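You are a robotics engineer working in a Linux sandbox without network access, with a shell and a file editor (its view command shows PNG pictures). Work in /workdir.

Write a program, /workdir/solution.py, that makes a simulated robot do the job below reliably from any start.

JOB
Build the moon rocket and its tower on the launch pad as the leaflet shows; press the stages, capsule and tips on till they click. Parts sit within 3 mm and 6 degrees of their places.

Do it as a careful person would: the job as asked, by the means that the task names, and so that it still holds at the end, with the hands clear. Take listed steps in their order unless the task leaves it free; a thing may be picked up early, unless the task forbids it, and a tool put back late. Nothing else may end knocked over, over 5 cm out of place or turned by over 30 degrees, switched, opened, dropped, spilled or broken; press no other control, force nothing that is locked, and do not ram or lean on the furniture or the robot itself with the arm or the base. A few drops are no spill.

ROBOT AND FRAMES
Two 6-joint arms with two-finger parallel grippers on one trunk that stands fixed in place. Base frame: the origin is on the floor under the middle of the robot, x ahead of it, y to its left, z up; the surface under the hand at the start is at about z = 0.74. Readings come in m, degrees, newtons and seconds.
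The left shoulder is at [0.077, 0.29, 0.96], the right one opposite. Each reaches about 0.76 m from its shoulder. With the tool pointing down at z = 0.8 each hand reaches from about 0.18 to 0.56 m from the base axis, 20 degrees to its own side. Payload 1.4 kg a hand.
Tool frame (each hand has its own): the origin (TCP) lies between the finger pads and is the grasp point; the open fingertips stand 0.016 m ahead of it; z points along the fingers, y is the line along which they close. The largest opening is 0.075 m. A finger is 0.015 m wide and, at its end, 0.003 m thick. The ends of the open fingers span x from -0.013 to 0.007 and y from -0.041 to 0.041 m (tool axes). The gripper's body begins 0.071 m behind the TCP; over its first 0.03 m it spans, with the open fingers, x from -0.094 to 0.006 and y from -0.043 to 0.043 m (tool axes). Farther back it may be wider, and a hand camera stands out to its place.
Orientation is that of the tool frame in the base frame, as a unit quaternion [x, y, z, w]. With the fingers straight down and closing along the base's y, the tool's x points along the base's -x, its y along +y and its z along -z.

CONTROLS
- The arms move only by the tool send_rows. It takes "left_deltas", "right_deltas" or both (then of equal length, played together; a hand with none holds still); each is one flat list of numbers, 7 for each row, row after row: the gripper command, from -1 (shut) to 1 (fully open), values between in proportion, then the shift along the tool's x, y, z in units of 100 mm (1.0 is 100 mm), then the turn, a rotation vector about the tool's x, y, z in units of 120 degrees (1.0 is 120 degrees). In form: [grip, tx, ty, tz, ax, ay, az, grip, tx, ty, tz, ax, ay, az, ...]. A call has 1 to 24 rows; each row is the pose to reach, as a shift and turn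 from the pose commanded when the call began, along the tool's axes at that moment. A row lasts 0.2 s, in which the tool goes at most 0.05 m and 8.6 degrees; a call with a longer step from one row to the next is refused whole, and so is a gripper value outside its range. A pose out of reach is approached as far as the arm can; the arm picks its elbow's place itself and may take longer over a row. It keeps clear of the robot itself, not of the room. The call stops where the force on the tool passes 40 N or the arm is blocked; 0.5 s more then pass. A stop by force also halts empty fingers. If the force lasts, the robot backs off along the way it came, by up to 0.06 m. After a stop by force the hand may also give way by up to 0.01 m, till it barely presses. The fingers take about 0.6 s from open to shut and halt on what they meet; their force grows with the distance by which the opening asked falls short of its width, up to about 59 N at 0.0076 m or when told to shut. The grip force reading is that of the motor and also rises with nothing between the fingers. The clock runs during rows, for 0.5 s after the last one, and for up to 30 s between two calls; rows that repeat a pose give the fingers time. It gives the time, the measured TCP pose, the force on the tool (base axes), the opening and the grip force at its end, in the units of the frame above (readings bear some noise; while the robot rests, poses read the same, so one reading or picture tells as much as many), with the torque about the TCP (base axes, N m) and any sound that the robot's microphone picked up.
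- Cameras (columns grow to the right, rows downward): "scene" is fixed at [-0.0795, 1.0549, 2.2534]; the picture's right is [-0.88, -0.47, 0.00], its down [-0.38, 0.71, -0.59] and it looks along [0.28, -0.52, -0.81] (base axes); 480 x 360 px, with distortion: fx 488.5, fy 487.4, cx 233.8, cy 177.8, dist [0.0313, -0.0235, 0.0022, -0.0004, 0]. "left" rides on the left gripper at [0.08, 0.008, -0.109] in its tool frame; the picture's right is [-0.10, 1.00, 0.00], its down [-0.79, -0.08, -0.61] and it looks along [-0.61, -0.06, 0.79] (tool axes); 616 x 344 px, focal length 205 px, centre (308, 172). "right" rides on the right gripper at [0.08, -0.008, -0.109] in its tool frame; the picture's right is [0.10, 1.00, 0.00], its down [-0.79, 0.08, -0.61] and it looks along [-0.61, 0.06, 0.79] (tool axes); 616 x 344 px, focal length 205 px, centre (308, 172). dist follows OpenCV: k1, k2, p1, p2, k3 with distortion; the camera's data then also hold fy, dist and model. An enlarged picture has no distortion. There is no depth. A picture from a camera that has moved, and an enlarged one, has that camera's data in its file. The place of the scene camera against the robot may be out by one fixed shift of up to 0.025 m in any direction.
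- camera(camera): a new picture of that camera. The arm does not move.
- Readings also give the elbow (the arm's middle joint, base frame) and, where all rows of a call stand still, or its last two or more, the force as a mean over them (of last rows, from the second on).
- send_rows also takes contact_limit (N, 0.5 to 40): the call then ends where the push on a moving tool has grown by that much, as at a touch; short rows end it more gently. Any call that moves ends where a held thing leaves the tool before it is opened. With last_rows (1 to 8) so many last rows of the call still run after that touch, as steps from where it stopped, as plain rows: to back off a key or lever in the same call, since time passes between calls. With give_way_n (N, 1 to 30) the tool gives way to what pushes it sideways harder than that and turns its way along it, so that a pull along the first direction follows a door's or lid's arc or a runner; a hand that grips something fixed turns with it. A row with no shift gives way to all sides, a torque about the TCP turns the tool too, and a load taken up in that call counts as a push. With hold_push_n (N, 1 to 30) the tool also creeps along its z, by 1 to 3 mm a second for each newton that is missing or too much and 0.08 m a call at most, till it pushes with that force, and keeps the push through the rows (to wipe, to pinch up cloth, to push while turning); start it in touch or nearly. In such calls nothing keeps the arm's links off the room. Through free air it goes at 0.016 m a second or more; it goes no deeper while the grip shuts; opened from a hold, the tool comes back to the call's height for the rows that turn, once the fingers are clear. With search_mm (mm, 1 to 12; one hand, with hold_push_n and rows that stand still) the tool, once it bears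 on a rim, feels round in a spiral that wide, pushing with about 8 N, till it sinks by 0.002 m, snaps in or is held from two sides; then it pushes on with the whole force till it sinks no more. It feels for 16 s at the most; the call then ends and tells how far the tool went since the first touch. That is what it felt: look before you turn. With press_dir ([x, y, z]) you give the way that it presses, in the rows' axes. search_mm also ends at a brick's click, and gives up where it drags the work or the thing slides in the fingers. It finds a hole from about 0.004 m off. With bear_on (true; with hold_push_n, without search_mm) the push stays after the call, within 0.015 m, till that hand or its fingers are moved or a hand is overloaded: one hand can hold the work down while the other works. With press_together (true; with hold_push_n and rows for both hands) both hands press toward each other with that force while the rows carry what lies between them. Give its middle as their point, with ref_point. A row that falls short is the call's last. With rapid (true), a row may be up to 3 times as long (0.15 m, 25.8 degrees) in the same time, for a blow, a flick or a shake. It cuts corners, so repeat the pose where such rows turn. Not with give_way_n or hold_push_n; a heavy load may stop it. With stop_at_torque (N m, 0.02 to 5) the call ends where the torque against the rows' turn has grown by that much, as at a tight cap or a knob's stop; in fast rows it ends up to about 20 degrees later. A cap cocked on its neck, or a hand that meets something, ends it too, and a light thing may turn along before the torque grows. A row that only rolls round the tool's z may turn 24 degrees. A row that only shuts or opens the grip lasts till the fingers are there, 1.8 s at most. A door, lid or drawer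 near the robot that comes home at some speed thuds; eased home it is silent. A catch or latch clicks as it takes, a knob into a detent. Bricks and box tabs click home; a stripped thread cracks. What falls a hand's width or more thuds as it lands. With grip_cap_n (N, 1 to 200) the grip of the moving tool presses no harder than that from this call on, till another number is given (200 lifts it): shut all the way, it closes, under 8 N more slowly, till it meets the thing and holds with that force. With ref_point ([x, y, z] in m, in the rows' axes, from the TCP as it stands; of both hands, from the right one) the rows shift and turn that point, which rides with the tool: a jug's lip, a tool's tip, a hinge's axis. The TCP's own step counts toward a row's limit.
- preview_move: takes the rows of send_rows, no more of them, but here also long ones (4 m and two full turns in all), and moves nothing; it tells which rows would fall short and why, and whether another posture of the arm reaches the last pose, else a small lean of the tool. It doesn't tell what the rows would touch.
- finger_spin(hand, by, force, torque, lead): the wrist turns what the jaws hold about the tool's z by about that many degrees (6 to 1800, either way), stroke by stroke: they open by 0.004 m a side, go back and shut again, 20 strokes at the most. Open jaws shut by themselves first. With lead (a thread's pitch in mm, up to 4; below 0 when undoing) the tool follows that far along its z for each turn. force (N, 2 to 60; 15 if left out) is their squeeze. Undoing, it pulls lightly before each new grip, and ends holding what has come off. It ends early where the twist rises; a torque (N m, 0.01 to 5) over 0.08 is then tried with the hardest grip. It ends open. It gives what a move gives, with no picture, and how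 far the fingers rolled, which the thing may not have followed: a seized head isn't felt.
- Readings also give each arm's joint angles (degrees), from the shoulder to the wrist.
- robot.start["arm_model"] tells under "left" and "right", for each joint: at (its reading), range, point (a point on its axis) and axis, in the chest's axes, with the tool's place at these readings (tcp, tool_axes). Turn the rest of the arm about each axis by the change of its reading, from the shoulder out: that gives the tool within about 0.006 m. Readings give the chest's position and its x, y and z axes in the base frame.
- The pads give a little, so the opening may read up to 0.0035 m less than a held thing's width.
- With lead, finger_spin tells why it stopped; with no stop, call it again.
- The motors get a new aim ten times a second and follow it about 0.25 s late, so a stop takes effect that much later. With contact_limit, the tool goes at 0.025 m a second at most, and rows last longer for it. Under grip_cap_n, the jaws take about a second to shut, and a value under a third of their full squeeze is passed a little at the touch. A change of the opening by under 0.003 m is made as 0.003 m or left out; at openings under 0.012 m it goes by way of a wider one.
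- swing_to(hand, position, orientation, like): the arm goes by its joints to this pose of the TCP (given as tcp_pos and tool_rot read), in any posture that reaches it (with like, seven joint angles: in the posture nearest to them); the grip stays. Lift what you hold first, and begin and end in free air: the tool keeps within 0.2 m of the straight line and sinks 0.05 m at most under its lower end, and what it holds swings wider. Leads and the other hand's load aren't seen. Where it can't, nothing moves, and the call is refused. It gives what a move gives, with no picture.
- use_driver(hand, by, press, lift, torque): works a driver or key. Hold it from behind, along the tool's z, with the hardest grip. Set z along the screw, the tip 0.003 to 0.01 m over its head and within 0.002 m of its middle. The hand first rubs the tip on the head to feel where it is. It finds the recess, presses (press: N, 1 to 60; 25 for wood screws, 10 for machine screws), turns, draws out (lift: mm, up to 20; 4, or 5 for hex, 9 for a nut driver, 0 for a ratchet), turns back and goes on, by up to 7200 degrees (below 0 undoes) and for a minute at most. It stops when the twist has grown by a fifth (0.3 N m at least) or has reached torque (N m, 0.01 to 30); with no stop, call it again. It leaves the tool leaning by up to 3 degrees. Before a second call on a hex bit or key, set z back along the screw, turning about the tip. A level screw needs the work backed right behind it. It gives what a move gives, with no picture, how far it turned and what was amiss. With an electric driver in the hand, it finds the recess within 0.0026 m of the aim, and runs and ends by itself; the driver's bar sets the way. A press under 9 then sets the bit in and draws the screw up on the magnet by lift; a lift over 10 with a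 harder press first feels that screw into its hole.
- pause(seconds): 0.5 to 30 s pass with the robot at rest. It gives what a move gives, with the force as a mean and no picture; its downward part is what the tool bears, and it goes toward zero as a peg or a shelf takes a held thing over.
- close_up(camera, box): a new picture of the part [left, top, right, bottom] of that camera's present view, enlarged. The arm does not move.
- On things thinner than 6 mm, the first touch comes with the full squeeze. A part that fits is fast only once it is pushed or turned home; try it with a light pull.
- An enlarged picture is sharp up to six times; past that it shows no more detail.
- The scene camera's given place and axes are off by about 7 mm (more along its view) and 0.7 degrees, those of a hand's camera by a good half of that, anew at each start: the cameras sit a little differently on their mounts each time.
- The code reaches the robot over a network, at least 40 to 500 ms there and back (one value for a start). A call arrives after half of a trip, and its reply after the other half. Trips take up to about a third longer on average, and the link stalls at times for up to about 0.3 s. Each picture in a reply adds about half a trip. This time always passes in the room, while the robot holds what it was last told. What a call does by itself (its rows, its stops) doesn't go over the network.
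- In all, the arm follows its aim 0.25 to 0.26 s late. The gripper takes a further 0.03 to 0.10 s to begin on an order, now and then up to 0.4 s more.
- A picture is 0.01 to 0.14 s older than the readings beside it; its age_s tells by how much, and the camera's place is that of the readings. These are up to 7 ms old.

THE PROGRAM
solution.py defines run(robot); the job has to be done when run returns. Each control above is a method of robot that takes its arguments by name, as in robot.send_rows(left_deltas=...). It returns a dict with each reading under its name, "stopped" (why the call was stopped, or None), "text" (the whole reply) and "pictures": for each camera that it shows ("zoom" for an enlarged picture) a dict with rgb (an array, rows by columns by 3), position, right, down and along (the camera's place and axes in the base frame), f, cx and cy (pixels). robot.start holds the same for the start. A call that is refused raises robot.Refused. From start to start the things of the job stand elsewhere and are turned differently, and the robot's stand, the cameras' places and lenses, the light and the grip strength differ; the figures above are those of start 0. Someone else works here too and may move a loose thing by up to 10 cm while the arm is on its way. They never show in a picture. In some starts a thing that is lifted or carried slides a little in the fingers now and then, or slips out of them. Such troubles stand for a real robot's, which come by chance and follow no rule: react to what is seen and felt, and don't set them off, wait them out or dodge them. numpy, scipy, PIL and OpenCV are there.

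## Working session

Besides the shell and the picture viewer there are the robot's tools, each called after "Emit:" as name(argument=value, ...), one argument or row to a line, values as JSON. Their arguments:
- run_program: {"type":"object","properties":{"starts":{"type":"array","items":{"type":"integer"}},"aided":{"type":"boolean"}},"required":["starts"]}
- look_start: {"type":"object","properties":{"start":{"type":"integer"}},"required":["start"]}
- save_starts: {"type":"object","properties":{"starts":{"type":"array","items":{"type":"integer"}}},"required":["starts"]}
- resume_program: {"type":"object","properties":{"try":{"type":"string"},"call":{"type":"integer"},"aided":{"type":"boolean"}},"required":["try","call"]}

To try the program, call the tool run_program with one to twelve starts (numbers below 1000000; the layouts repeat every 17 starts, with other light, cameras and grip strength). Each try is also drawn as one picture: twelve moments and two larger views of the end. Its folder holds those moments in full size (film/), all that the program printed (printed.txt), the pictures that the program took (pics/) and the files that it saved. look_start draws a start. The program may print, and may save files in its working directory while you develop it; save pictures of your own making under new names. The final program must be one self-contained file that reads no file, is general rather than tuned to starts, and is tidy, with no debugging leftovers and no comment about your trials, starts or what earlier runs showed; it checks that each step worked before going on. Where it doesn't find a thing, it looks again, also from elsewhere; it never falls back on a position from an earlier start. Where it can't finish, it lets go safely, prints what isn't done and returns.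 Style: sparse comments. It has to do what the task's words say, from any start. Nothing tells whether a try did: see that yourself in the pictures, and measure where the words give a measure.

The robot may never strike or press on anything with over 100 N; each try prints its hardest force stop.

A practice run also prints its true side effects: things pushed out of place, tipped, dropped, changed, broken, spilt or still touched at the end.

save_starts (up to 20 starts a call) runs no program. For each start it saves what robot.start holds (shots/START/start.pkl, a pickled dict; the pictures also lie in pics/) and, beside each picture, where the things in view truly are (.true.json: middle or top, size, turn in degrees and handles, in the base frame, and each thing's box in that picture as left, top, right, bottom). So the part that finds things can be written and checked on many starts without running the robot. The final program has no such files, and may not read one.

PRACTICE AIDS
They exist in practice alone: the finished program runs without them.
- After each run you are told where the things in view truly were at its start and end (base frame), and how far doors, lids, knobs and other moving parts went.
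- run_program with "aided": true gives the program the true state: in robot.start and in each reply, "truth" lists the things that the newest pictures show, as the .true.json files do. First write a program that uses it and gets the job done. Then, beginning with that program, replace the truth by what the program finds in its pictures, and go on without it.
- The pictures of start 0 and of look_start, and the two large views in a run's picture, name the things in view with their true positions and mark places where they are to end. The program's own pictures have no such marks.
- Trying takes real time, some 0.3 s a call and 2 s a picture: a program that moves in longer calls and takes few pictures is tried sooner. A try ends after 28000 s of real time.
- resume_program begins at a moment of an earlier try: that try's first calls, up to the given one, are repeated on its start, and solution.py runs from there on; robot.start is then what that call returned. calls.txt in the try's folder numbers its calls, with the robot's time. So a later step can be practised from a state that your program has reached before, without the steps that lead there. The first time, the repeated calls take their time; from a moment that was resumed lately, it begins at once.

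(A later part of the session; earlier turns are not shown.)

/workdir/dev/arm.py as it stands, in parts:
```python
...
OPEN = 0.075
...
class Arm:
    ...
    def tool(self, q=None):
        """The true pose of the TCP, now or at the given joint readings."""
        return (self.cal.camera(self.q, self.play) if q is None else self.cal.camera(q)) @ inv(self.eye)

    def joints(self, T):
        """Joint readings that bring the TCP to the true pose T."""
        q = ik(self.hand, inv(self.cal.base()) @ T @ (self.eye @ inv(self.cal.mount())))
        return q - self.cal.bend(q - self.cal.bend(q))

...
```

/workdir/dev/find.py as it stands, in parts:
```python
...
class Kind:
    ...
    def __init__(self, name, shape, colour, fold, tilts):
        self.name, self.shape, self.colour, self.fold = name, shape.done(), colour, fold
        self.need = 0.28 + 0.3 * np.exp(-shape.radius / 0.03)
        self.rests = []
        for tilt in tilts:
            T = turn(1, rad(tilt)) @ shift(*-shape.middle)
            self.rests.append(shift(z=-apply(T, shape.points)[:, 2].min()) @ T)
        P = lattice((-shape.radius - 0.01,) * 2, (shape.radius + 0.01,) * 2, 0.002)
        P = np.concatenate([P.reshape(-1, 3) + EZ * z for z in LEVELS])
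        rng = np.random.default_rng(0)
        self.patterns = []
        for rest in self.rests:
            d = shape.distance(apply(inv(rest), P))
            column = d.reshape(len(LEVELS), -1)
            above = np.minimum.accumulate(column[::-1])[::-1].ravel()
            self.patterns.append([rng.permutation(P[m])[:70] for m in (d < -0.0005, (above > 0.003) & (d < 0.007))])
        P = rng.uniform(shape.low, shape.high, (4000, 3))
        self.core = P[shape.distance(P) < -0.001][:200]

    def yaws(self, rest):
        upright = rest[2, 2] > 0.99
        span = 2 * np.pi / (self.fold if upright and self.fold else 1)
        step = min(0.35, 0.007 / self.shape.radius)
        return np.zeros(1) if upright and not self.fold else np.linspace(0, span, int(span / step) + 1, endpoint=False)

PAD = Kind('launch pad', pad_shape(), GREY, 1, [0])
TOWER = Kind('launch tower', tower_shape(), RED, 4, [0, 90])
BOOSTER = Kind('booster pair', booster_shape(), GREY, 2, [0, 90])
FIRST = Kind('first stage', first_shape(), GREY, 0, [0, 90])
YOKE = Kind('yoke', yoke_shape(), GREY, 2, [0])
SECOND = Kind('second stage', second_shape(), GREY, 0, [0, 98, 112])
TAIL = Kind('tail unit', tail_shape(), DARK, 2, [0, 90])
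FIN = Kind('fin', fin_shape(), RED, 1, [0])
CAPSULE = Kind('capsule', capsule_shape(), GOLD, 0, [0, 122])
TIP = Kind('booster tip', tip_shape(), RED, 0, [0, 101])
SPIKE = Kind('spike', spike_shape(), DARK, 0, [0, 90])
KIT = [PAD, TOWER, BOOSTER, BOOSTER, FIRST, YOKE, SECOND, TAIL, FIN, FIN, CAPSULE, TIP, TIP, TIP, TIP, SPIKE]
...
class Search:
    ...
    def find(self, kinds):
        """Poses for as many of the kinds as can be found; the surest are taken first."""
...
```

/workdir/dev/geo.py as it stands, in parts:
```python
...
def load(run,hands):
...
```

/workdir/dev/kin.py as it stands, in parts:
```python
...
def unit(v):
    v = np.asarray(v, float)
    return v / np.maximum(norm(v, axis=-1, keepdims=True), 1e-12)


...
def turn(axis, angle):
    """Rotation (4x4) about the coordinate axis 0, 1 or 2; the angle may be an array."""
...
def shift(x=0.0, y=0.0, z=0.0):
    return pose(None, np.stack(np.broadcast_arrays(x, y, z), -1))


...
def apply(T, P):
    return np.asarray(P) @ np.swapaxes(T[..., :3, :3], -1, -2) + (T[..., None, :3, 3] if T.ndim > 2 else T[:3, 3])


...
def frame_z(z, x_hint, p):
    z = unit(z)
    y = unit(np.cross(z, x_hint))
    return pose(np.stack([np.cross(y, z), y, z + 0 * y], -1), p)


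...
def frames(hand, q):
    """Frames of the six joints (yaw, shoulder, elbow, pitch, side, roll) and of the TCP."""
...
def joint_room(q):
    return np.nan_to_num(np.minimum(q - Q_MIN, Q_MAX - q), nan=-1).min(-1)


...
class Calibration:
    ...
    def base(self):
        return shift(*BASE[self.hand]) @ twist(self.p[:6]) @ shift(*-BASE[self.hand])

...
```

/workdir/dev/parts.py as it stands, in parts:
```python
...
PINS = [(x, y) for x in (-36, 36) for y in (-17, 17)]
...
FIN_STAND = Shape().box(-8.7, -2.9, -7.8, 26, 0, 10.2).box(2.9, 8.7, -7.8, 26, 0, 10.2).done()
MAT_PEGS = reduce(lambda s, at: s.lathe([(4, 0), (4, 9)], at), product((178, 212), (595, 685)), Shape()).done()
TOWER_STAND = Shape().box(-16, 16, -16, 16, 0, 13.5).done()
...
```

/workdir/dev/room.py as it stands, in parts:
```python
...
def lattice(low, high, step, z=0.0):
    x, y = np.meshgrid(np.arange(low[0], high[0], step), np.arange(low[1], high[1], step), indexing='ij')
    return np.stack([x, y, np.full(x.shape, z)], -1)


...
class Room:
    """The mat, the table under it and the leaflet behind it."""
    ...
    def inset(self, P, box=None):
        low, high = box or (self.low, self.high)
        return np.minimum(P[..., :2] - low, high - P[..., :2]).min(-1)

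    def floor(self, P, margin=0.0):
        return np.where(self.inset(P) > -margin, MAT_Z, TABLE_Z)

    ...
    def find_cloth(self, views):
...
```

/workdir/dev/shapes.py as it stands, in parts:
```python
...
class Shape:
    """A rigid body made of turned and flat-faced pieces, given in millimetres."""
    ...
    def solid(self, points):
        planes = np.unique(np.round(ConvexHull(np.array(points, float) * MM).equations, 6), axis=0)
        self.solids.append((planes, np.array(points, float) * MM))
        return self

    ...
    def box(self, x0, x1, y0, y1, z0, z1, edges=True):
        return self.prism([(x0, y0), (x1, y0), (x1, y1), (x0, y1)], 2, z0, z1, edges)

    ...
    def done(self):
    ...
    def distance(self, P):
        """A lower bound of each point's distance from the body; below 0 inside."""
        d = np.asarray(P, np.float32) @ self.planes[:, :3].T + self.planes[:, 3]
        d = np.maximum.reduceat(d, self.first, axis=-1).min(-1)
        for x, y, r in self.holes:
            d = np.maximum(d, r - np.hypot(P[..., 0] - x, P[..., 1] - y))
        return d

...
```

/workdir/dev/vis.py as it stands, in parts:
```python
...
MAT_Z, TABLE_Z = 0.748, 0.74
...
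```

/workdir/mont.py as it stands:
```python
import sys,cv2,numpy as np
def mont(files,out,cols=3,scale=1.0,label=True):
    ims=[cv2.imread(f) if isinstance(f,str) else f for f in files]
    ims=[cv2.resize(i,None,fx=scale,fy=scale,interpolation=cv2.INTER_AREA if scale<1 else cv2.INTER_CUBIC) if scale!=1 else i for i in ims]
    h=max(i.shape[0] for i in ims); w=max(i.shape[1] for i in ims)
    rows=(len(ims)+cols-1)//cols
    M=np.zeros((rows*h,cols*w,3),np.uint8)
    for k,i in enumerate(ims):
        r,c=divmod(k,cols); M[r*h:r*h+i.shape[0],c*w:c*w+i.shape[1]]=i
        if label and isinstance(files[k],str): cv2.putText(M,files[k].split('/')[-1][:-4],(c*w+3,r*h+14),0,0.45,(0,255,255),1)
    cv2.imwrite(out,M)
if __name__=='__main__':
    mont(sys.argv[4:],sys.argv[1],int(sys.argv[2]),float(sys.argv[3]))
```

View /workdir/start0/pics/000_scene.png

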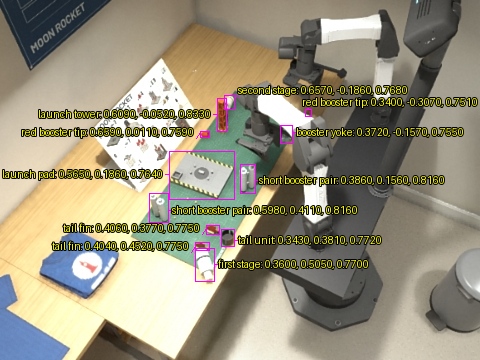

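```bash
cd /workdir/dev; sed -i 's/product((178, 212), (595, 685))/product((177, 212), (580, 670))/' parts.py
cat > plan.py <<'E'
from find import *
from arm import *

TRUNK = Shape().box(-200, 140, -420, 420, 0, 950, False).done()
BACK = 0.05
HOP = 1.0


def hand_spheres():
    """Rows of x, y, z and radius in the tool's frame, and the side to which the opening moves the sphere."""
    rows = []
    for z in (16, 12.5, 9, 5, 1, -3, -8, -13, -19, -26, -34, -43, -53, -62):
        thick = np.interp(z, (-55, -12.5, 16), (25.5, 7.7, 2.9)) / 2
        far = np.interp(z, (-52, -45, -35, -25, -15, -5, 5, 17.5), (-95, -80, -61, -48, -37, -28, -19, -8))
        for t in np.linspace(0, 1, 4 if z > 10 else 6):
            r = max(1.45, thick * (1 - 0.5 * t))
            rows += [((6 - r) * (1 - t) + (far + r) * t, side * r, z, r, side / MM) for side in (-1, 1)]
    rows += [(x, y, -79, 15, 0) for x in np.linspace(-83, -5, 5) for y in np.linspace(-32, 32, 4)]
    rows += [(-44, 0, z, 36, 0) for z in range(-110, -200, -28)] + [(x, 0, -125, 15, 0) for x in (0, 20, 40, 60)]
    return np.array(rows + [(89, y, -121, 26, 0) for y in (-8, 8)]) * MM


HAND = hand_spheres()
LIMB_RADII = np.array([50, 42, 42, 42, 42, 47, 35, 35, 35, 35, 35]) * MM


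def hand_points(T, opening):
    return apply(T, HAND[:, :3]) + T[..., None, :3, 1] * (HAND[:, 4] * np.asarray(opening)[..., None] / 2)[..., None]


def limb_points(arm, q):
    """Centres of spheres along the forearm and the wrist."""
    F = arm.cal.base() @ np.stack(frames(arm.hand, q + arm.cal.p[6:12])[2:5:2])
    forearm = [(0, 0, 0)] + [(-FORE_OFF, 0, z) for z in np.linspace(0.04, FORE, 5)]
    return np.concatenate([apply(F[0], forearm), apply(F[1], np.outer(np.linspace(-0.07, 0.07, 5), EX))], -2)


class Space:
    """The room and the bodies in it, as obstacles."""

    def __init__(self, room, bodies):
        self.room = room
        self.bodies = [(shape, inv(T), P.min(0), P.max(0)) for shape, T in bodies for P in [apply(T, shape.points)]]

    def clearance(self, P, radii, most=0.02, floor=2.5):
        """The least distance of each set of spheres; that from the floor counts so many times."""
        radii = np.broadcast_to(radii, P.shape[:-1])
        d = np.minimum((P[..., 2] - self.room.floor(P, 0.004) - radii) * floor, most)
        lows, highs = (P - radii[..., None]).min(-2) - most, (P + radii[..., None]).max(-2) + most
        for shape, back, low, high in self.bodies:
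            sets = np.nonzero(((highs > low) & (lows < high)).all(-1))[0]
            if len(sets):
                outside = np.abs(P[sets] - (low + high) / 2) - (high - low) / 2
                i, j = np.nonzero(np.maximum(np.maximum(outside[..., 0], outside[..., 1]), outside[..., 2]) < radii[sets] + most)
                i = sets[i]
                d[i, j] = np.minimum(d[i, j], shape.distance(apply(back, P[i, j])) - radii[i, j])
        return d.min(-1)

    def hand(self, T, opening, **options):
        opening = np.broadcast_to(opening, len(T))
        return np.concatenate([self.clearance(hand_points(T[k:k + 300], opening[k:k + 300]), HAND[:, 3], **options)
                               for k in range(0, len(T) + 1, 300)])

    def along(self, arm, qs):
        """Clearance of the whole arm and of what it holds, at each set of joint angles."""
        T, options = arm.tool(qs), dict(most=0.03, floor=1)
        d = np.minimum(self.hand(T, max(arm.opening, arm.width), **options), self.clearance(limb_points(arm, qs), LIMB_RADII, **options))
        if arm.held:
            d = np.minimum(d, self.clearance(apply(T @ arm.hold, arm.held.kind.skin), 0.0, **options))
        return d

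    def route(self, arm, goal):
        """Joint angles to pass on a free way to the goal; None if there is none."""
        ends, rng = np.array([arm.q, goal]), np.random.default_rng(1)
        T = arm.tool(ends)
        tight = self.along(arm, ends) - 0.001
        vias = [[q] for q in ends]
        for q, Te, out in zip(ends, T, vias):
            for height in (0.04, 0.09, 0.16):
                out += [arm.joints(shift(z=height) @ Te), arm.joints(shift(z=height / 2) @ Te @ shift(z=-height / 2))]
            out += [q + (rad([0, -10, 90, 70, 0, 0]) - q) * (0, k, k, k, k, 0) for k in (0.3, 0.6, 1)]
            out += [q + rng.normal(rad([0, -12, -8, 0, 0, 0]), rad([15, 10, 12, 15, 15, 25])) for _ in range(8)]
        known = {}

        def slack(a, b):
            if (id(a), id(b)) not in known:
                qs = np.linspace(a, b, int(np.abs(b - a).max() / rad(2.5)) + 2)
                apart = norm(arm.tool(qs)[:, None, :3, 3] - T[:, :3, 3], axis=2) + 0.05 * np.abs(qs[:, None] - ends).max(2)
                known[id(a), id(b)] = (self.along(arm, qs) - np.minimum((tight + 0.15 * apart).min(1), 0.025)).min()
            return known[id(a), id(b)]

        ways = [[vias[0][0], a, b, vias[1][0]] for a, b in product(*vias) if min(joint_room(a), joint_room(b)) >= 0]
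        ways.sort(key=lambda way: norm(np.diff(way, axis=0) * (1, 1, 1, 0.6, 0.5, 0.4), axis=1).sum())
        for least in (0, -0.006):
            for way in ways:
                if all(slack(way[k], way[k + 1]) >= least for k in (0, 2, 1)):
                    return way[1:]
        return None


class Holds:
    """Ways to hold a kind of part: poses of the tool in the part's frame, with the width and a cost for each.

    A grip is (x, y, lowest z, highest z, direction of closing, width, heights to aim at, cost), in mm and degrees."""

    def __init__(self, kind, grips, steepest):
        found = []
        tilts = np.arange(-steepest, steepest + 1, 7.5)
        for x, y, low, high, closing, width, heights, cost in grips:
            line = np.array([(x, y, z) for z in np.arange(low + 0.25, high, 0.5)]) * MM
            for z, tilt, depth in product(heights, tilts, (6, 11)):
                H = shift(x * MM, y * MM, z * MM) @ turn(2, rad(closing - 90)) @ turn(1, rad(180 + tilt)) @ shift(0.001, 0, -depth * MM)
                u, _, w = apply(inv(H), line).T / MM
                touch = 0.5 * ((u > -8) & (u < 5.5) & (w > -10) & (w < 16)).sum()
                if touch >= 6:
                    found.append((H, width * MM, cost + 0.5 * np.exp((6 - touch) / 3) + 0.05 * (depth > 8) * abs(np.sin(rad(tilt)))))
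        H, width, cost = map(np.array, zip(*found))
        free = kind.shape.distance(hand_points(H, width)) - HAND[:, 3] - np.where(HAND[:, 4] == 0, 0.006, -0.0004)
        keep = free.min(1) > 0
        for back in (0.01, 0.025):
            keep &= (kind.shape.distance(hand_points(H @ shift(z=-back), width + 0.002)) - HAND[:, 3]).min(1) > 0
        self.H, self.width, self.cost = H[keep], width[keep], cost[keep]
        self.spins = turn(2, np.linspace(0, 2 * np.pi, kind.fold or 24, endpoint=False))


HOLDS = {
    TAIL: Holds(TAIL, [(0, 0, 0, 48, c, 44, (28, 38), 0.001 * abs(c)) for c in (-50, -25, 0, 25, 50)], 90),
    FIN: Holds(FIN, [(0, y, 12, top, c, 4, (top - 18, top - 10), 0) for y, top in ((-2, 54), (6, 46), (14, 36)) for c in (0, 180)], 45),
    BOOSTER: Holds(BOOSTER, [(0, 17, 12, 122, c, 25, (100, 112), 0) for c in (0, 180)] + [(0, 0, 12, 122, 90, 59, (75, 95, 112), 0.15)], 90),
    FIRST: Holds(FIRST, [(0, 0, 10, 84, 90, 44, (45, 62, 75), 0), (0, 0, 84, 108, 90, 24, (92, 99), 0.1)], 105),
    YOKE: Holds(YOKE, [(0, 0, 0, 14, c, 44, (7, 9, 11), 0.005 * abs(c - 90)) for c in (75, 90, 105)], 45),
    TIP: Holds(TIP, [(0, 0, 0, 14, 90, 25, (7, 9, 11), 0)], 135),
    SECOND: Holds(SECOND, [(0, 0, 26, 46, 90, 35, (36, 40), 0), (0, 0, 0, 14, 90, 44, (7, 10), 0.15)], 135),
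    CAPSULE: Holds(CAPSULE, [(0, 0, 0, 11, 90, 35, (5.5, 7, 9), 0)], 135),
    SPIKE: Holds(SPIKE, [(0, 0, 0, 16, 90, 15, (8, 10, 12), 0)], 135),
    TOWER: Holds(TOWER, [(0, 0, 0, 170, 90, 22, (115, 140, 158), 0)], 90),
}
LEANS = {TIP: (0, 7, 14, 21), SPIKE: (0, 4, 8), CAPSULE: (0, 10, 20, 30), SECOND: (0, 7, 14)}


class Planner:
    """Chooses the arm and hold that take a part to its seat, by way of free spots on the mat where needed."""

    def __init__(self, arms, kind, spaces):
        self.arms, self.kind, self.holds, self.spaces = arms, kind, HOLDS[kind], spaces

    def rate(self, poses, rise=0.045, tight=0.004, press=0.0):
        """The cost of each arm's being at each of the part's poses with each hold."""
        holds, around = self.holds, self.spaces[None]
        cost = np.full((len(poses), len(self.arms), len(holds.H)), np.inf)
        level = poses[:, 2, :3] @ holds.H[:, :3, 1].T
        i, j = np.nonzero((poses[:, 2, :3] @ holds.H[:, :3, 2].T < -0.25) & (np.abs(level) < 0.42))
        T = poses[i] @ holds.H[j]
        q = np.array([arm.joints(T) for arm in self.arms])
        keep = (joint_room(q) > rad(5)).any(0)
        i, j, T, q, free = i[keep], j[keep], T[keep], q[:, keep], np.full(keep.sum(), 1.0)
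        for up, back, widen in ((0, 0, 0.004), (0, 0.015, 0.004), (0, 0.04, 0.004), (0.025, 0, 0)):
            free = np.minimum(free, around.hand(shift(z=up) @ T @ shift(z=-back), holds.width[j] + widen))
            keep = free > 0.0003
            i, j, T, q, free = i[keep], j[keep], T[keep], q[:, keep], free[keep]
        for a, arm in enumerate(self.arms):
            room = joint_room(np.array([q[a], arm.joints(T @ shift(z=-BACK)), arm.joints(shift(z=rise) @ T)])).min(0)
            k = np.nonzero(room > rad(4))[0]
            limbs = limb_points(arm, q[a, k])
            wide = np.minimum(self.spaces[arm].clearance(limbs, LIMB_RADII, floor=1), self.spaces[arm, 'robot'].hand(T[k], 0.05, floor=1e3))
            lever = norm(limbs[:, 5, :2] - poses[i[k], :2, 3], axis=1)
            cost[i[k], a, j[k]] = (1.5 * np.exp(-free[k] / tight) + 0.8 * np.exp((rad(4) - room[k]) / rad(7)) + 2 * level[i[k], j[k]] ** 2
                                   + 0.3 * (1 + T[k, 2, 2]) + press * (lever / 0.1) ** 2 + np.where(wide > 0.004, np.exp(-wide / 0.005), np.inf))
        return cost.reshape(len(poses), -1)

    def spots(self, count):
        space = self.spaces[None]
        P = lattice(space.room.low + 0.03, space.room.high - 0.025, 0.01, MAT_Z + 0.012).reshape(-1, 3)
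        free = space.clearance(P[:, None], 0.0, 0.08, 1e3)
        between = np.mean([arm.cal.base()[:3, 3] + BASE[arm.hand] for arm in self.arms], 0) + 0.32 * EX
        worth = np.where(free > norm(self.kind.shape.high[:2]) * 0.75 + 0.014, free - 0.2 * norm((P - between)[:, :2], axis=1), -np.inf)
        out = []
        while len(out) < count and worth.max() > -np.inf:
            out.append((*P[np.argmax(worth), :2], MAT_Z))
            worth[norm(P - P[np.argmax(worth)], axis=1) < 0.045] = -np.inf
        return out

    def stopovers(self, spot, rest):
        """For each way to rest at the spot: the costs of picking up and of setting down, and the poses to set down."""
        kind, spins, upright = self.kind, self.holds.spins, rest[2, 2] > 0.99
        yaws = np.arange(0, 2 * np.pi / (kind.fold or 24) - 0.01 if upright else 6.28, rad(22.5 if upright else 30))
        states = shift(*spot) @ turn(2, yaws) @ rest
        free = self.spaces[None].clearance(apply(states, kind.skin) + EZ * 0.001, 0.0, floor=1e3)
        out = []
        for state, room in zip(states[free > 0.008], free[free > 0.008]):
            poses = state @ spins
            pick = self.rate(poses) + np.exp(-room / 0.006)
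            place = pick
            for lean in LEANS.get(kind, (0,))[1:] if upright else ():
                for tipped in turn(1, rad([-lean, lean])):
                    leaning = shift(z=-apply(tipped, kind.shape.points)[:, 2].min()) @ state @ spins @ tipped
                    place = np.vstack([place, self.rate(leaning) + 0.8 * (lean / LEANS[kind][-1]) ** 2])
                    poses = np.concatenate([poses, leaning])
            out.append((pick.min(0), place.min(0), poses[place.argmin(0)], state))
        return out

    def plan(self, T, seat, rise, press, shunned=()):
        """The first move: arm, hold, the part's pose as it is taken and as it is left, and how it will rest."""
        kind, spins = self.kind, self.holds.spins
        if not kind.fold and T[2, 2] < 0.99:
            T = frame_z(T[:3, 2], -EZ, T[:3, 3])
        fee = HOP + np.tile(self.holds.cost, len(self.arms))
        start, end = self.rate(T @ spins), self.rate(seat @ spins, rise, 0.0025, press)
        stops = [(np.full(len(fee), np.inf), end.min(0), (seat @ spins)[end.argmin(0)], None)]
        batches = [(spot, kind.rests[0]) for spot in self.spots(10)] + [(spot, rest) for rest in kind.rests[1:2] for spot in self.spots(4)]
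        for k in range(len(batches) + 1):
            pick, place, onward = np.array([s[0] for s in stops]), np.array([s[1] for s in stops]), np.r_[0, [np.inf] * (len(stops) - 1)]
            for _ in range(3):
                onward[1:] = (pick + fee + (place + onward[:, None]).min(0)).min(1)[1:]
            total = start.min(0) + fee + (place + onward[:, None]).min(0)
            total[list(shunned)] += 2
            if k == len(batches) or total.min() < 2.1 + (0.9 + 0.1 * k) * (k > 2):
                break
            stops += self.stopovers(*batches[k])
        best = np.argmin(total)
        if np.isinf(total[best]):
            return None
        stop = stops[np.argmin(place[:, best] + onward)]
        a, j = divmod(best, len(self.holds.H))
        return Move(self.arms[a], best, self.holds.H[j], self.holds.width[j], (T @ spins)[np.argmin(start[:, best])], stop[2][best], stop[3], total[best])


class Move:
    def __init__(self, arm, number, H, width, start, end, rest, cost):
        self.arm, self.number, self.H, self.width, self.start, self.end, self.rest, self.cost = arm, number, H, width, start, end, rest, cost
E
python3 - <<'E'
import re
s=open('/workdir/dev/find.py').read()
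s=s.replace("""        self.core = P[shape.distance(P) < -0.001][:200]
""","""        self.core = P[shape.distance(P) < -0.001][:200]
        P, self.skin = np.vstack([shape.points, shape.edges[:, :3], self.core]), []
        apart = norm(P - shape.middle, axis=1)
        for _ in range(70):
            self.skin.append(P[np.argmax(apart)])
            apart = np.minimum(apart, norm(P - self.skin[-1], axis=1))
""")
open('/workdir/dev/find.py','w').write(s)
E
cat > t6.py <<'E'
from tools import *
from plan import *
PARK={'left':rad([50,-20,115,50,0,0]),'right':rad([-12,-25,120,55,0,0])}
K={k.name:k for k in KIT}
def arm_body(arm,q):
    s=Shape(); oct=np.vstack([np.eye(3),-np.eye(3),unit(list(product((-1,1),repeat=3)))])
    for P,r in ((hand_points(arm.tool(q),OPEN),HAND[:,3]),(limb_points(arm,q),LIMB_RADII)):
        s.solid((P[:,None]+r[:,None,None]*oct).reshape(-1,3)/MM)
    return s.done(),np.eye(4)
class A(Arm):
    def __init__(s,h,cal,eye): s.hand=h; s.cal=cal; s.eye=eye; s.q=PARK[h]; s.play=np.zeros(6); s.opening=s.width=0.05; s.held=None
SEATS=[(TAIL,shift(),.045,0)]+[(FIN,turn(2,a)@shift(y=.036),.045,0) for a in (0,np.pi)]+[(BOOSTER,shift(x),.06,0) for x in (-.036,.036)]+[(FIRST,shift(z=.038),.115,.3),(YOKE,shift(z=.122),.045,0)]+[(TIP,shift(x*MM,y*MM,.126),.05,.3) for x,y in PINS]+[(SECOND,shift(z=.136),.045,.3),(CAPSULE,shift(z=.182),.04,.3),(SPIKE,shift(z=.209),.035,0),(TOWER,shift(.078,.05),.04,0)]
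if __name__=='__main__':
  print({k.name:len(h.H) for k,h in HOLDS.items()},len(HAND))
  for s in map(int,sys.argv[1:]):
    f,R0,cals,eyes=pickle.load(open(f'/tmp/fd{s}.pkl','rb')); R=Room(R0.low); R.leaflet=R0.leaflet; R.fixtures+=R0.fixtures[2:]
    arms=[A(h,cals[h],eyes[h]) for h in BASE]; th=[[K[n],T,False] for n,T in f]; pad=[T for k,T,_ in th if k is PAD][0]
    R.fixtures+=[(FIN_STAND if k is FIN else TOWER_STAND,T) for k,T,_ in th if k in(FIN,TOWER)]
    txt='';t0=time.time()
    for kind,seat,rise,press in SEATS:
        t=min([t for t in th if t[0] is kind and not t[2]],key=lambda t:norm(t[1][:3,3]-pad[:3,3])); txt+=' '+kind.name[:3]+kind.name.split()[-1][:2]+':'
        for hop in range(5):
            bodies=[(k.shape,T) for k,T,_ in (u for u in th if u is not t)]+R.fixtures+R.leaflet
            sp={None:Space(R,bodies)}
            for a,b in zip(arms,arms[::-1]):
                robot=[(TRUNK,a.cal.base()),arm_body(b,PARK[b.hand])]; sp[a]=Space(R,bodies+robot); sp[a,'robot']=Space(R,robot)
            m=Planner(arms,kind,sp).plan(t[1],pad@seat,rise,press)
            if m is None: txt+='FAIL'; break
            a=m.arm; T0,T1=m.start@m.H,m.end@m.H
            tilt=lambda T:deg(np.arccos(-T[2,2]))*(1 if T[2,0]>0 else -1)
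            a.held=None; a.opening=a.width=m.width+0.01; ok=Space(R,bodies+[(kind.shape,t[1])]).route(a,a.joints(T0@shift(z=-BACK))) is not None
            a.q=a.joints(shift(z=.045)@T0); a.held=type('X',(),{'kind':kind}); a.hold=inv(m.H); a.opening=a.width=m.width
            ok2=sp[a].route(a,a.joints(shift(z=rise if m.rest is None else .045)@T1)) is not None; a.q=a.joints(T1@shift(z=-BACK))
            txt+='%s%.1f(%d,%d|%.0f,%.0f)%s%s%s'%(a.hand[0].upper(),m.cost,tilt(T0),tilt(T1),*(1000*sp[None].hand(np.array([T0,T1]),m.width+.004)),'' if ok else '!in','' if ok2 else '!out','' if m.rest is None else 'u' if m.rest[2,2]>.99 else 'l')
            if m.rest is None: break
            t[1]=m.rest
        t[1],t[2]=pad@seat,True
    print(s,'%.0fs'%(time.time()-t0),txt,flush=True)
E
export OMP_NUM_THREADS=1 OPENBLAS_NUM_THREADS=1; (python3 t6.py 0 > /tmp/a.txt 2>&1 & python3 t6.py 4 >/tmp/b.txt 2>&1; wait); cat /tmp/a.txt /tmp/b.txt
```

```text
{'tail unit': 500, 'fin': 263, 'booster pair': 350, 'first stage': 226, 'yoke': 192, 'booster tip': 222, 'second stage': 261, 'capsule': 222, 'spike': 222, 'launch tower': 150} 190
Traceback (most recent call last):
  File "/workdir/dev/t6.py", line 16, in <module>
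    f,R0,cals,eyes=pickle.load(open(f'/tmp/fd{s}.pkl','rb')); R=Room(R0.low); R.leaflet=R0.leaflet; R.fixtures+=R0.fixtures[2:]
                                                                                                                ^^^^^^^^^^^
AttributeError: 'Room' object has no attribute 'fixtures'
{'tail unit': 500, 'fin': 263, 'booster pair': 350, 'first stage': 226, 'yoke': 192, 'booster tip': 222, 'second stage': 261, 'capsule': 222, 'spike': 222, 'launch tower': 150} 190
Traceback (most recent call last):
  File "/workdir/dev/t6.py", line 16, in <module>
    f,R0,cals,eyes=pickle.load(open(f'/tmp/fd{s}.pkl','rb')); R=Room(R0.low); R.leaflet=R0.leaflet; R.fixtures+=R0.fixtures[2:]
                                                                                                                ^^^^^^^^^^^
AttributeError: 'Room' object has no attribute 'fixtures'
```

```bash
cd /workdir/dev; cat > t7.py <<'E'
from tools import *
from find import *
for s in range(17):
    f,R0,cals,eyes=pickle.load(open(f'/tmp/fd{s}.pkl','rb')); vs=pickle.load(open(f'/tmp/rm{s}.pkl','rb'))[0]
    R=Room(R0.low); R.leaflet=R0.leaflet; R.find_cloth(vs); pickle.dump((f,R,cals,eyes),open(f'/tmp/fd{s}.pkl','wb'))
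E
export OMP_NUM_THREADS=1 OPENBLAS_NUM_THREADS=1; python3 t7.py;  (python3 t6.py 0 > /tmp/a.txt 2>&1 & python3 t6.py 4 >/tmp/b.txt 2>&1; wait); cat /tmp/a.txt /tmp/b.txt
```

```text
/workdir/dev/plan.py:168: RuntimeWarning: overflow encountered in exp
  + 0.3 * (1 + T[k, 2, 2]) + press * (lever / 0.1) ** 2 + np.where(wide > 0.004, np.exp(-wide / 0.005), np.inf))
{'tail unit': 500, 'fin': 263, 'booster pair': 350, 'first stage': 226, 'yoke': 192, 'booster tip': 222, 'second stage': 261, 'capsule': 222, 'spike': 222, 'launch tower': 150} 190
0 110s  taiun:L1.2(-22,-22|15,14) finfi:L1.2(0,0|14,14) finfi:L1.5(-23,-22|6,9) boopa:L1.2(22,22|20,20) boopa:L1.6(-37,-37|20,19) first:L1.9(37,-52|20,9) yokyo:L2.1(-22,-22|7,3) booti:FAIL booti:R5.0(-40,38|3,13)uL2.1(-15,-15|8,3) booti:R4.5(-47,38|9,10)uL2.5(-29,-30|6,2) booti:R4.8(-3,-3|13,15)lL3.4(40,-60|9,1) secst:FAIL capca:L4.0(-30,-30|1,3) spisp:FAIL lauto:R2.6(-44,-45|20,20)uL1.3(-37,-37|20,11)
{'tail unit': 500, 'fin': 263, 'booster pair': 350, 'first stage': 226, 'yoke': 192, 'booster tip': 222, 'second stage': 261, 'capsule': 222, 'spike': 222, 'launch tower': 150} 190
4 77s  taiun:L1.1(-30,-29|20,14) finfi:L1.3(7,7|17,13) finfi:L1.2(-7,-7|14,12) boopa:L1.1(-22,-22|20,20) boopa:L1.3(-22,-22|20,18) first:L2.4(26,-67|12,8) yokyo:L2.0(-14,-15|9,3) booti:R3.0(32,-67|10,2) booti:FAIL booti:R3.7(-47,52|10,2) booti:R5.8(10,10|13,14)lR4.2(-48,38|9,10)uR2.2(-22,-22|7,3) secst:R2.9(-38,52|20,11)uL1.2(-22,-22|20,15) capca:R3.0(6,22|10,2) spisp:FAIL lauto:R1.2(-37,-37|20,13)
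```

```bash
cd /workdir/dev; cat > t8.py <<'E'
from t6 import *
s=int(sys.argv[1])
f,R0,cals,eyes=pickle.load(open(f'/tmp/fd{s}.pkl','rb')); R=R0
arms=[A(h,cals[h],eyes[h]) for h in BASE]; sp={None:Space(R,[])}
for a in arms: sp[a]=sp[a,'robot']=sp[None]
for kind in (SPIKE,TIP,SECOND,CAPSULE):
    P=Planner(arms[:1],kind,sp); H=P.holds; tl=np.round(deg(np.arctan2(-H.H[:,0,2],-H.H[:,2,2])),1)
    print(kind.name,sorted(set(tl)))
    for rest in kind.rests:
        st=shift(0.4,0.3,MAT_Z)@turn(2,np.arange(0,6.28,0.5))@rest
        c=P.rate((st[:,None]@H.spins).reshape(-1,4,4)).min(0)+H.cost
        print('  rest %.0f'%deg(np.arccos(rest[2,2])),' '.join('%g:%.1f'%(t,c[tl==t].min()) for t in sorted(set(tl)) if np.isfinite(c[tl==t].min())))
E
python3 t8.py 0 2>&1 | sed 's/np.float64//g'
```

```text
/workdir/dev/plan.py:168: RuntimeWarning: overflow encountered in exp
  + 0.3 * (1 + T[k, 2, 2]) + press * (lever / 0.1) ** 2 + np.where(wide > 0.004, np.exp(-wide / 0.005), np.inf))
spike [(-135.0), (-127.5), (-120.0), (-112.5), (-105.0), (-97.5), (-90.0), (-82.5), (-75.0), (-67.5), (-60.0), (-52.5), (-45.0), (-37.5), (-30.0), (-22.5), (-15.0), (-7.5), (-0.0), (7.5), (15.0), (22.5), (30.0), (37.5), (45.0), (52.5), (60.0), (67.5), (75.0), (82.5), (90.0), (97.5), (105.0), (112.5), (120.0), (127.5), (135.0)]
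  rest 0 -52.5:0.5 -45:0.5 -37.5:0.4 -30:0.4 -22.5:0.4 -15:0.3 -7.5:0.3 -0:0.3 7.5:0.3 15:0.4 22.5:0.4 30:0.5 37.5:0.6
  rest 90 -97.5:1.3 -90:0.9 -82.5:1.4 82.5:1.3 90:0.9 97.5:1.4
booster tip [(-135.0), (-127.5), (-120.0), (-112.5), (-105.0), (-97.5), (-90.0), (-82.5), (-75.0), (-67.5), (-60.0), (-52.5), (-45.0), (-37.5), (-30.0), (-22.5), (-15.0), (-7.5), (-0.0), (7.5), (15.0), (22.5), (30.0), (37.5), (45.0), (52.5), (60.0), (67.5), (75.0), (82.5), (90.0), (97.5), (105.0), (112.5), (120.0), (127.5), (135.0)]
  rest 0 -52.5:0.7 -45:0.7 -37.5:0.6 -30:0.6 -22.5:0.5 -15:0.5 -7.5:0.4 -0:0.4 7.5:0.4 15:0.5 22.5:0.6 30:0.8 37.5:0.9
  rest 101 -135:0.2 -127.5:0.2 -120:0.2 -112.5:0.1 -105:0.1 -97.5:0.1 -90:0.2 -82.5:0.2 -75:0.2 -67.5:0.3 52.5:0.3 60:0.3 67.5:0.2 75:0.2 82.5:0.2 90:0.2 97.5:0.1 105:0.1 112.5:0.2 120:0.2 127.5:0.2 135:0.3
second stage [(-135.0), (-127.5), (-120.0), (-112.5), (-105.0), (-97.5), (-90.0), (-82.5), (-75.0), (-67.5), (-60.0), (-52.5), (-45.0), (-37.5), (-30.0), (-22.5), (-15.0), (-7.5), (-0.0), (7.5), (15.0), (22.5), (30.0), (37.5), (45.0), (52.5), (60.0), (67.5), (75.0), (82.5), (90.0), (97.5), (105.0), (112.5), (120.0), (127.5), (135.0)]
  rest 0 -60:0.2 -52.5:0.2 -45:0.1 -37.5:0.1 -30:0.1 -22.5:0.1 -15:0.0 -7.5:0.0 -0:0.0 7.5:0.0 15:0.0 22.5:0.1 30:0.1 37.5:0.1 45:0.1 52.5:0.4
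  rest 98 -135:0.1 -127.5:0.1 -120:0.1 -112.5:0.1 -105:0.1 -97.5:0.1 -90:0.1 -82.5:0.1 -75:0.1 -67.5:0.1 -60:0.2 -52.5:1.1 45:0.2 52.5:0.2 60:0.2 67.5:0.1 75:0.1 82.5:0.1 90:0.1 97.5:0.2 105:0.2 112.5:0.2 120:0.2 127.5:0.3 135:0.3
  rest 112 -135:0.1 -127.5:0.1 -120:0.1 -112.5:0.1 -105:0.1 -97.5:0.1 -90:0.1 -82.5:0.1 -75:0.1 -67.5:0.3 52.5:0.8 60:0.2 67.5:0.2 75:0.2 82.5:0.2 90:0.2 97.5:0.2 105:0.2 112.5:0.2 120:0.2 127.5:0.2 135:0.2
capsule [(-135.0), (-127.5), (-120.0), (-112.5), (-105.0), (-97.5), (-90.0), (-82.5), (-75.0), (-67.5), (-60.0), (-52.5), (-45.0), (-37.5), (-30.0), (-22.5), (-15.0), (-7.5), (-0.0), (7.5), (15.0), (22.5), (30.0), (37.5), (45.0), (52.5), (60.0), (67.5), (75.0), (82.5), (90.0), (97.5), (105.0), (112.5), (120.0), (127.5), (135.0)]
  rest 0 -37.5:1.7 -30:1.5 -22.5:1.3 -15:1.1 -7.5:0.9 -0:0.7 7.5:0.9 15:1.2 22.5:1.6
  rest 122 -135:0.2 -127.5:0.2 -120:0.1 -112.5:0.2 -105:0.2 -97.5:0.2 -90:0.2 -82.5:0.3 67.5:0.5 75:0.3 82.5:0.2 90:0.2 97.5:0.2 105:0.2 112.5:0.2 120:0.1 127.5:0.2 135:0.2
```

```bash
cd /workdir/dev; python3 - <<'E'
s=open('plan.py').read()
s=s.replace("for z, tilt, depth in product(heights, tilts, (6, 11)):","for z, tilt, (across, depth) in product(heights, tilts, ((-1, 6), (-1, 11)) + ((2.5, 13), (-5, 13)) * (width < 20 < steepest - 100)):")
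s=s.replace("shift(0.001, 0, -depth * MM)","shift(-across * MM, 0, -depth * MM)")
s=s.replace("((0, 0, 0.004), (0, 0.015, 0.004), (0, 0.04, 0.004), (0.025, 0, 0))","((0, 0, 0.004), (0, 0, 0), (0, 0.015, 0.004), (0, 0.04, 0.004), (0.025, 0, 0))")
s=s.replace("np.exp(-wide / 0.005)","np.exp(-np.abs(wide) / 0.005)")
open('plan.py','w').write(s)
E
export OMP_NUM_THREADS=1 OPENBLAS_NUM_THREADS=1; python3 -m cProfile -s tottime t6.py 4 | head -30
cat > t8.py <<'E'
from t6 import *
s=int(sys.argv[1])
f,R0,cals,eyes=pickle.load(open(f'/tmp/fd{s}.pkl','rb')); R=R0
arms=[A(h,cals[h],eyes[h]) for h in BASE]
for n,T in f:
    kind=K[n]
    if kind in (TIP,SECOND,SPIKE):
        S=Space(R,[(K[m].shape,U) for m,U in f if U is not T]+R.fixtures+R.leaflet); sp={None:S}
        for a in arms: sp[a]=S; sp[a,'robot']=Space(R,[])
        P=Planner(arms,kind,sp); T=frame_z(T[:3,2],-EZ,T[:3,3]); c=P.rate(T@P.holds.spins)
        print(n,T[:3,3]*1000,'%.0f'%deg(np.arctan2(T[1,2],T[0,2])),np.isfinite(c).sum(),c.min())
E
python3 t8.py 0; python3 t8.py 4
```

```text
{'tail unit': 500, 'fin': 263, 'booster pair': 350, 'first stage': 226, 'yoke': 192, 'booster tip': 222, 'second stage': 261, 'capsule': 222, 'spike': 444, 'launch tower': 150} 190
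4 89s  taiun:L1.1(-30,-29|20,14) finfi:L1.3(7,7|17,13) finfi:L1.2(-7,-7|14,12) boopa:L1.1(-22,-22|20,20) boopa:L1.3(-22,-22|20,18) first:L2.4(26,-67|12,8) yokyo:L2.0(-14,-15|9,3) booti:R3.0(32,-67|8,3) booti:FAIL booti:R4.2(-47,52|8,2) booti:R5.8(10,10|13,14)lR4.2(-48,38|9,10)uR2.2(-22,-22|7,3) secst:R2.9(-38,52|20,11)uL1.2(-22,-22|20,15) capca:R3.3(6,22|10,2) spisp:R2.8(37,-52|3,4) lauto:R1.2(-37,-37|20,13)
         8638678 function calls (8616271 primitive calls) in 90.863 seconds

   Ordered by: internal time

   ncalls  tottime  percall  cumtime  percall filename:lineno(function)
   426704   34.844    0.000   34.844    0.000 {method 'reduce' of 'numpy.ufunc' objects}
    11385   20.848    0.002   71.565    0.006 plan.py:45(clearance)
    11385    6.681    0.001   18.891    0.002 room.py:52(inset)
   109982    3.843    0.000    4.018    0.000 kin.py:51(apply)
    91825    3.551    0.000    3.551    0.000 {method 'reduceat' of 'numpy.ufunc' objects}
     9463    3.359    0.000    6.429    0.001 plan.py:27(hand_points)
    11465    2.348    0.000    4.267    0.000 kin.py:86(frames)
    91825    2.299    0.000    7.249    0.000 shapes.py:86(distance)
    86874    2.150    0.000    2.271    0.000 kin.py:23(turn)
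   314593    1.912    0.000    1.912    0.000 {method 'nonzero' of 'numpy.ndarray' objects}
     8830    1.079    0.000    5.979    0.001 kin.py:146(weight_torque)
     3926    0.962    0.000    1.784    0.000 kin.py:107(ik)
    51871    0.585    0.000    0.628    0.000 shape_base.py:380(stack)
      575    0.500    0.001   87.293    0.152 plan.py:147(rate)
    11385    0.380    0.000   19.272    0.002 room.py:56(floor)
     3926    0.244    0.000    8.488    0.002 arm.py:25(joints)
    69154    0.240    0.000    0.591    0.000 kin.py:35(pose)
    15990    0.207    0.000    0.288    0.000 _stride_tricks_impl.py:340(_broadcast_to)
     8878    0.204    0.000    0.256    0.000 numeric.py:1219(roll)
   451478    0.191    0.000    2.260    0.000 fromnumeric.py:51(_wrapfunc)
    17536    0.179    0.000    0.360    0.000 kin.py:46(inv)
     8830    0.178    0.000    6.157    0.001 kin.py:177(bend)
   426723    0.176    0.000    0.176    0.000 {built-in method numpy.asarray}
second stage [ 653.01 -173.86  771.46] -88 0 inf
booster tip [ 332.94 -294.39  753.98] -87 46 0.0638732196875558
booster tip [ 456.53 -298.44  762.4 ] 108 118 0.051055875085699
booster tip [ 654.31 -122.76  761.91] -140 7 0.7828026085867871
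booster tip [645.32  -8.08 761.99] 14 0 inf
spike [528.18 -28.01 755.06] -111 16 0.469525596982339
second stage [597.39  27.07 771.98] -135 95 0.07880425834138274
booster tip [ 446.61 -207.67  762.38] -92 62 0.09158459031408694
booster tip [ 361.96 -407.46  762.07] 153 69 0.09866925988188979
booster tip [ 394.51 -409.89  762.24] 10 76 0.05448702515600198
booster tip [ 612.94 -315.08  762.14] 92 0 inf
spike [ 309.56 -371.37  754.88] 79 81 0.33842601956133705
```

```bash
cd /workdir/dev; python3 - <<'E'
s=open('plan.py').read()
s=s.replace("""    return apply(T, HAND[:, :3]) + T[..., None, :3, 1] * (HAND[:, 4] * np.asarray(opening)[..., None] / 2)[..., None]
""","""    columns = np.concatenate([T[..., :3, :], T[..., :3, 1:2] * np.asarray(opening)[..., None, None] / 2], -1)
    return np.swapaxes(columns @ np.c_[HAND[:, :3], np.ones(len(HAND)), HAND[:, 4]].T, -1, -2)
""")
s=s.replace("""        radii = np.broadcast_to(radii, P.shape[:-1])
        d = np.minimum((P[..., 2] - self.room.floor(P, 0.004) - radii) * floor, most)
        lows, highs = (P - radii[..., None]).min(-2) - most, (P + radii[..., None]).max(-2) + most
        for shape, back, low, high in self.bodies:
            sets = np.nonzero(((highs > low) & (lows < high)).all(-1))[0]
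            if len(sets):
                outside = np.abs(P[sets] - (low + high) / 2) - (high - low) / 2
                i, j = np.nonzero(np.maximum(np.maximum(outside[..., 0], outside[..., 1]), outside[..., 2]) < radii[sets] + most)
                i = sets[i]
                d[i, j] = np.minimum(d[i, j], shape.distance(apply(back, P[i, j])) - radii[i, j])
        return d.min(-1)
""","""        radii = radii + np.zeros(P.shape[1])
        lows, highs = P - radii[:, None] - most, P + radii[:, None] + most
        d = np.minimum((P[..., 2] - self.room.floor(P, 0.004) - radii) * floor, most)
        lowest, highest = lows.min((0, 1), initial=9), highs.max((0, 1), initial=-9)
        for shape, back, low, high in self.bodies:
            if (lowest < high).all() and (highest > low).all():
                near = lows[..., 2] < high[2]
                for k in (0, 1):
                    near &= (lows[..., k] < high[k]) & (highs[..., k] > low[k])
                i, j = np.divmod(np.flatnonzero(near), len(radii))
                if len(i):
                    d[i, j] = np.minimum(d[i, j], shape.distance(apply(back, P[i, j])) - radii[j])
        return d.min(-1)
""")
s=s.replace("T[k:k + 300], opening[k:k + 300]","T[k:k + 200], opening[k:k + 200]").replace("len(T) + 1, 300","len(T) + 1, 200")
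a=s.index("class Holds"); b=s.index("class Planner")
s=s[:a]+'''class Holds:
    """Ways to hold a kind of part: poses of the tool in the part's frame, with the width and a cost for each.

    A grip is (x, y, lowest z, highest z, direction of closing, width, heights to aim at, cost), in mm and degrees."""

    def __init__(self, kind, grips, steepest, on_pad=((-1, 6), (-1, 11)), askew=()):
        found = []
        for x, y, low, high, closing, width, heights, cost in grips:
            line = np.array([(x, y, z) for z in np.arange(low + 0.25, high, 0.5)]) * MM
            for z, tilt, (across, depth) in product(heights, np.arange(-steepest, steepest + 1, 7.5), on_pad):
                H = shift(x * MM, y * MM, z * MM) @ turn(2, rad(closing - 90)) @ turn(1, rad(180 + tilt)) @ shift(-across * MM, 0, -depth * MM)
                u, _, w = apply(inv(H), line).T / MM
                touch = 0.5 * ((u > -8) & (u < 5.5) & (w > -10) & (w < 16)).sum()
                if touch >= 6:
                    found.append((H, width * MM, cost + 0.5 * np.exp((6 - touch) / 3) + 0.04 * max(0, depth - 9) * abs(np.sin(rad(tilt)))))
        for angle, side, tilt in product(askew, (-1, 1), (0, 15, -15, 30, -30, 37.5, -37.5, 45, -45, -52.5)):
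            for A in turn(0, rad([side * angle, side * angle + 180])):
                P = kind.shape.points[np.abs(kind.shape.points[:, 0]) < 1e-6]
                along = P @ A[:3, 1]
                middle = (P[along < along.min() + 1e-4].mean(0) + P[along > along.max() - 1e-4].mean(0)) / 2
                found.append((shift(*middle) @ A @ turn(1, rad(90 + tilt)) @ shift(0.001, 0, -0.0105), np.ptp(along), 0.9))
        H, width, cost = map(np.array, zip(*found))
        keep = np.ones(len(H), bool)
        for back in (0, 0.01, 0.025):
            free = kind.shape.distance(hand_points(H @ shift(z=-back), width + 0.001)) - HAND[:, 3]
            keep &= (free > 0.006 * (HAND[:, 4] == 0)).all(1)
        self.H, self.width, self.cost = H[keep], width[keep], cost[keep]
        self.spins = turn(2, np.linspace(0, 2 * np.pi, kind.fold or 24, endpoint=False))


HOLDS = {
    TAIL: Holds(TAIL, [(0, 0, 0, 48, c, 44, (28, 38), 0.001 * abs(c)) for c in (-50, -25, 0, 25, 50)], 90),
    FIN: Holds(FIN, [(0, y, 12, top, c, 4, (top - 18, top - 10), 0) for y, top in ((-2, 54), (6, 46), (14, 36)) for c in (0, 180)], 45),
    BOOSTER: Holds(BOOSTER, [(0, 17, 12, 122, c, 25, (100, 112), 0) for c in (0, 180)] + [(0, 0, 12, 122, 90, 59, (75, 95, 112), 0.15)], 90),
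    FIRST: Holds(FIRST, [(0, 0, 10, 84, 90, 44, (45, 62, 75), 0), (0, 0, 84, 108, 90, 24, (92, 99), 0.1)], 105),
    YOKE: Holds(YOKE, [(0, 0, 0, 14, c, 44, (7, 9, 11), 0.005 * abs(c - 90)) for c in (75, 90, 105)], 45),
    TIP: Holds(TIP, [(0, 0, 0, 14, 90, 25, (7, 9, 11), 0)], 135, ((-1, 6), (-1, 11), (-1, 13)), (45, 67, 90)),
    SECOND: Holds(SECOND, [(0, 0, 26, 46, 90, 35, (36, 40), 0), (0, 0, 0, 14, 90, 44, (7, 10), 0.15)], 135, askew=(65, 90)),
    CAPSULE: Holds(CAPSULE, [(0, 0, 0, 11, 90, 35, (5.5, 7, 9), 0)], 135, askew=(90,)),
    SPIKE: Holds(SPIKE, [(0, 0, 0, 16, 90, 15, (8, 11), 0)], 135, ((-1, 6), (-1, 11), (-1, 13), (2.5, 13), (-5, 13)), (75, 90)),
    TOWER: Holds(TOWER, [(0, 0, 0, 170, 90, 22, (115, 140, 158), 0)], 90),
}
LEANS = {TIP: (7, 14, 21), SPIKE: (4, 8), CAPSULE: (10, 20, 30), SECOND: (7, 14)}


'''+s[b:]
s=s.replace("def rate(self, poses, rise=0.045, tight=0.004, press=0.0):","def rate(self, poses, rise=0.045, tight=0.004, press=0.0, among=True):")
s=s.replace("& (np.abs(level) < 0.42))","& (np.abs(level) < 0.55) & among)")
s=s.replace("""        T = poses[i] @ holds.H[j]
        q = np""","""        T = poses[i] @ holds.H[j]
        lowest = T[:, 2, :3] @ HAND[:, :3].T + T[:, 2, 3:] + np.outer(T[:, 2, 1] * holds.width[j] / 2, HAND[:, 4]) - HAND[:, 3]
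        keep = lowest.min(1) > around.room.floor(poses[i, :3, 3], -0.03) - 0.002
        i, j, T = i[keep], j[keep], T[keep]
        q = np""")
s=s.replace("""            place = pick
            for lean in LEANS.get(kind, (0,))[1:] if upright else ():
                for tipped in turn(1, rad([-lean, lean])):
                    leaning = shift(z=-apply(tipped, kind.shape.points)[:, 2].min()) @ state @ spins @ tipped
                    place = np.vstack([place, self.rate(leaning) + 0.8 * (lean / LEANS[kind][-1]) ** 2])
""","""            place = pick
            for lean in LEANS.get(kind, ()) if upright else ():
                for side in (-1, 1):
                    tipped = turn(1, rad(side * lean))
                    leaning = shift(z=-apply(tipped, kind.shape.points)[:, 2].min()) @ state @ spins @ tipped
                    flat = (side * self.holds.H[:, 0, 2] > 0.7) & (place.min(0).reshape(len(self.arms), -1).min(0) > 1)
                    place = np.vstack([place, self.rate(leaning, among=flat) + 0.8 * (lean / LEANS[kind][-1]) ** 2])
""")
open('plan.py','w').write(s)
s=open('room.py').read()
s=s.replace("return np.minimum(P[..., :2] - low, high - P[..., :2]).min(-1)","return np.minimum(*(np.minimum(P[..., k] - low[k], high[k] - P[..., k]) for k in (0, 1)))")
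open('room.py','w').write(s)
E
export OMP_NUM_THREADS=1 OPENBLAS_NUM_THREADS=1; (python3 -m cProfile -s tottime t6.py 4 | head -18 >/tmp/a.txt & python3 t6.py 0 > /tmp/b.txt; wait); cat /tmp/a.txt /tmp/b.txt
```

```text
{'tail unit': 500, 'fin': 262, 'booster pair': 350, 'first stage': 222, 'yoke': 190, 'booster tip': 451, 'second stage': 339, 'capsule': 262, 'spike': 450, 'launch tower': 150} 190
4 19s  taiun:L1.1(-30,-29|20,14) finfi:L1.3(7,7|17,13) finfi:L1.2(-7,-7|14,12) boopa:L1.1(-22,-22|20,20) boopa:L1.3(-22,-22|20,18) first:L2.4(26,-67|12,8) yokyo:L2.0(-14,-15|9,3) booti:R2.9(32,-67|12,3) booti:R4.4(14,3|11,20)lR2.8(33,-67|12,3) booti:R4.1(-47,52|11,2) booti:R4.9(3,3|15,16)lL3.6(-41,59|11,1) secst:R2.9(-38,52|20,11)uL1.2(-22,-22|20,15) capca:R3.3(6,22|10,2) spisp:R2.8(14,-75|2,4) lauto:R1.2(-37,-37|20,13)
         7527160 function calls (7504753 primitive calls) in 20.302 seconds

   Ordered by: internal time

   ncalls  tottime  percall  cumtime  percall filename:lineno(function)
     9128    4.658    0.001   11.316    0.001 plan.py:46(clearance)
    44399    1.996    0.000    1.996    0.000 {method 'reduceat' of 'numpy.ufunc' objects}
   441983    1.958    0.000    1.958    0.000 {method 'reduce' of 'numpy.ufunc' objects}
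    44399    1.432    0.000    4.196    0.000 shapes.py:86(distance)
    87036    0.981    0.000    1.046    0.000 kin.py:23(turn)
    11592    0.949    0.000    1.890    0.000 kin.py:86(frames)
      499    0.628    0.001   16.563    0.033 plan.py:155(rate)
     7008    0.583    0.000    0.791    0.000 plan.py:27(hand_points)
     8428    0.508    0.000    2.696    0.000 kin.py:146(weight_torque)
     3498    0.447    0.000    0.833    0.000 kin.py:107(ik)
    53402    0.407    0.000    0.490    0.000 kin.py:51(apply)
{'tail unit': 500, 'fin': 262, 'booster pair': 350, 'first stage': 222, 'yoke': 190, 'booster tip': 451, 'second stage': 339, 'capsule': 262, 'spike': 450, 'launch tower': 150} 190
0 22s  taiun:L1.2(-22,-22|15,14) finfi:L1.2(0,0|14,14) finfi:L1.5(-23,-22|6,9) boopa:L1.2(22,22|20,20) boopa:L1.6(-37,-37|20,19) first:L1.9(37,-52|20,9) yokyo:L2.2(-22,-22|7,3) booti:FAIL booti:R4.8(-40,-41|5,14)lL2.8(40,-60|11,3) booti:R4.4(-47,38|9,10)uL2.3(-29,-30|10,4) booti:R4.8(33,-46|11,13)uL2.4(-29,-30|10,3) secst:R4.1(-30,-7|9,20)lL2.0(37,-60|13,12) capca:L4.7(-30,-30|1,3) spisp:R4.7(-21,-22|5,6)lL2.5(14,-75|3,4) lauto:R2.6(-44,-45|20,20)uL1.3(-37,-37|20,11)
```

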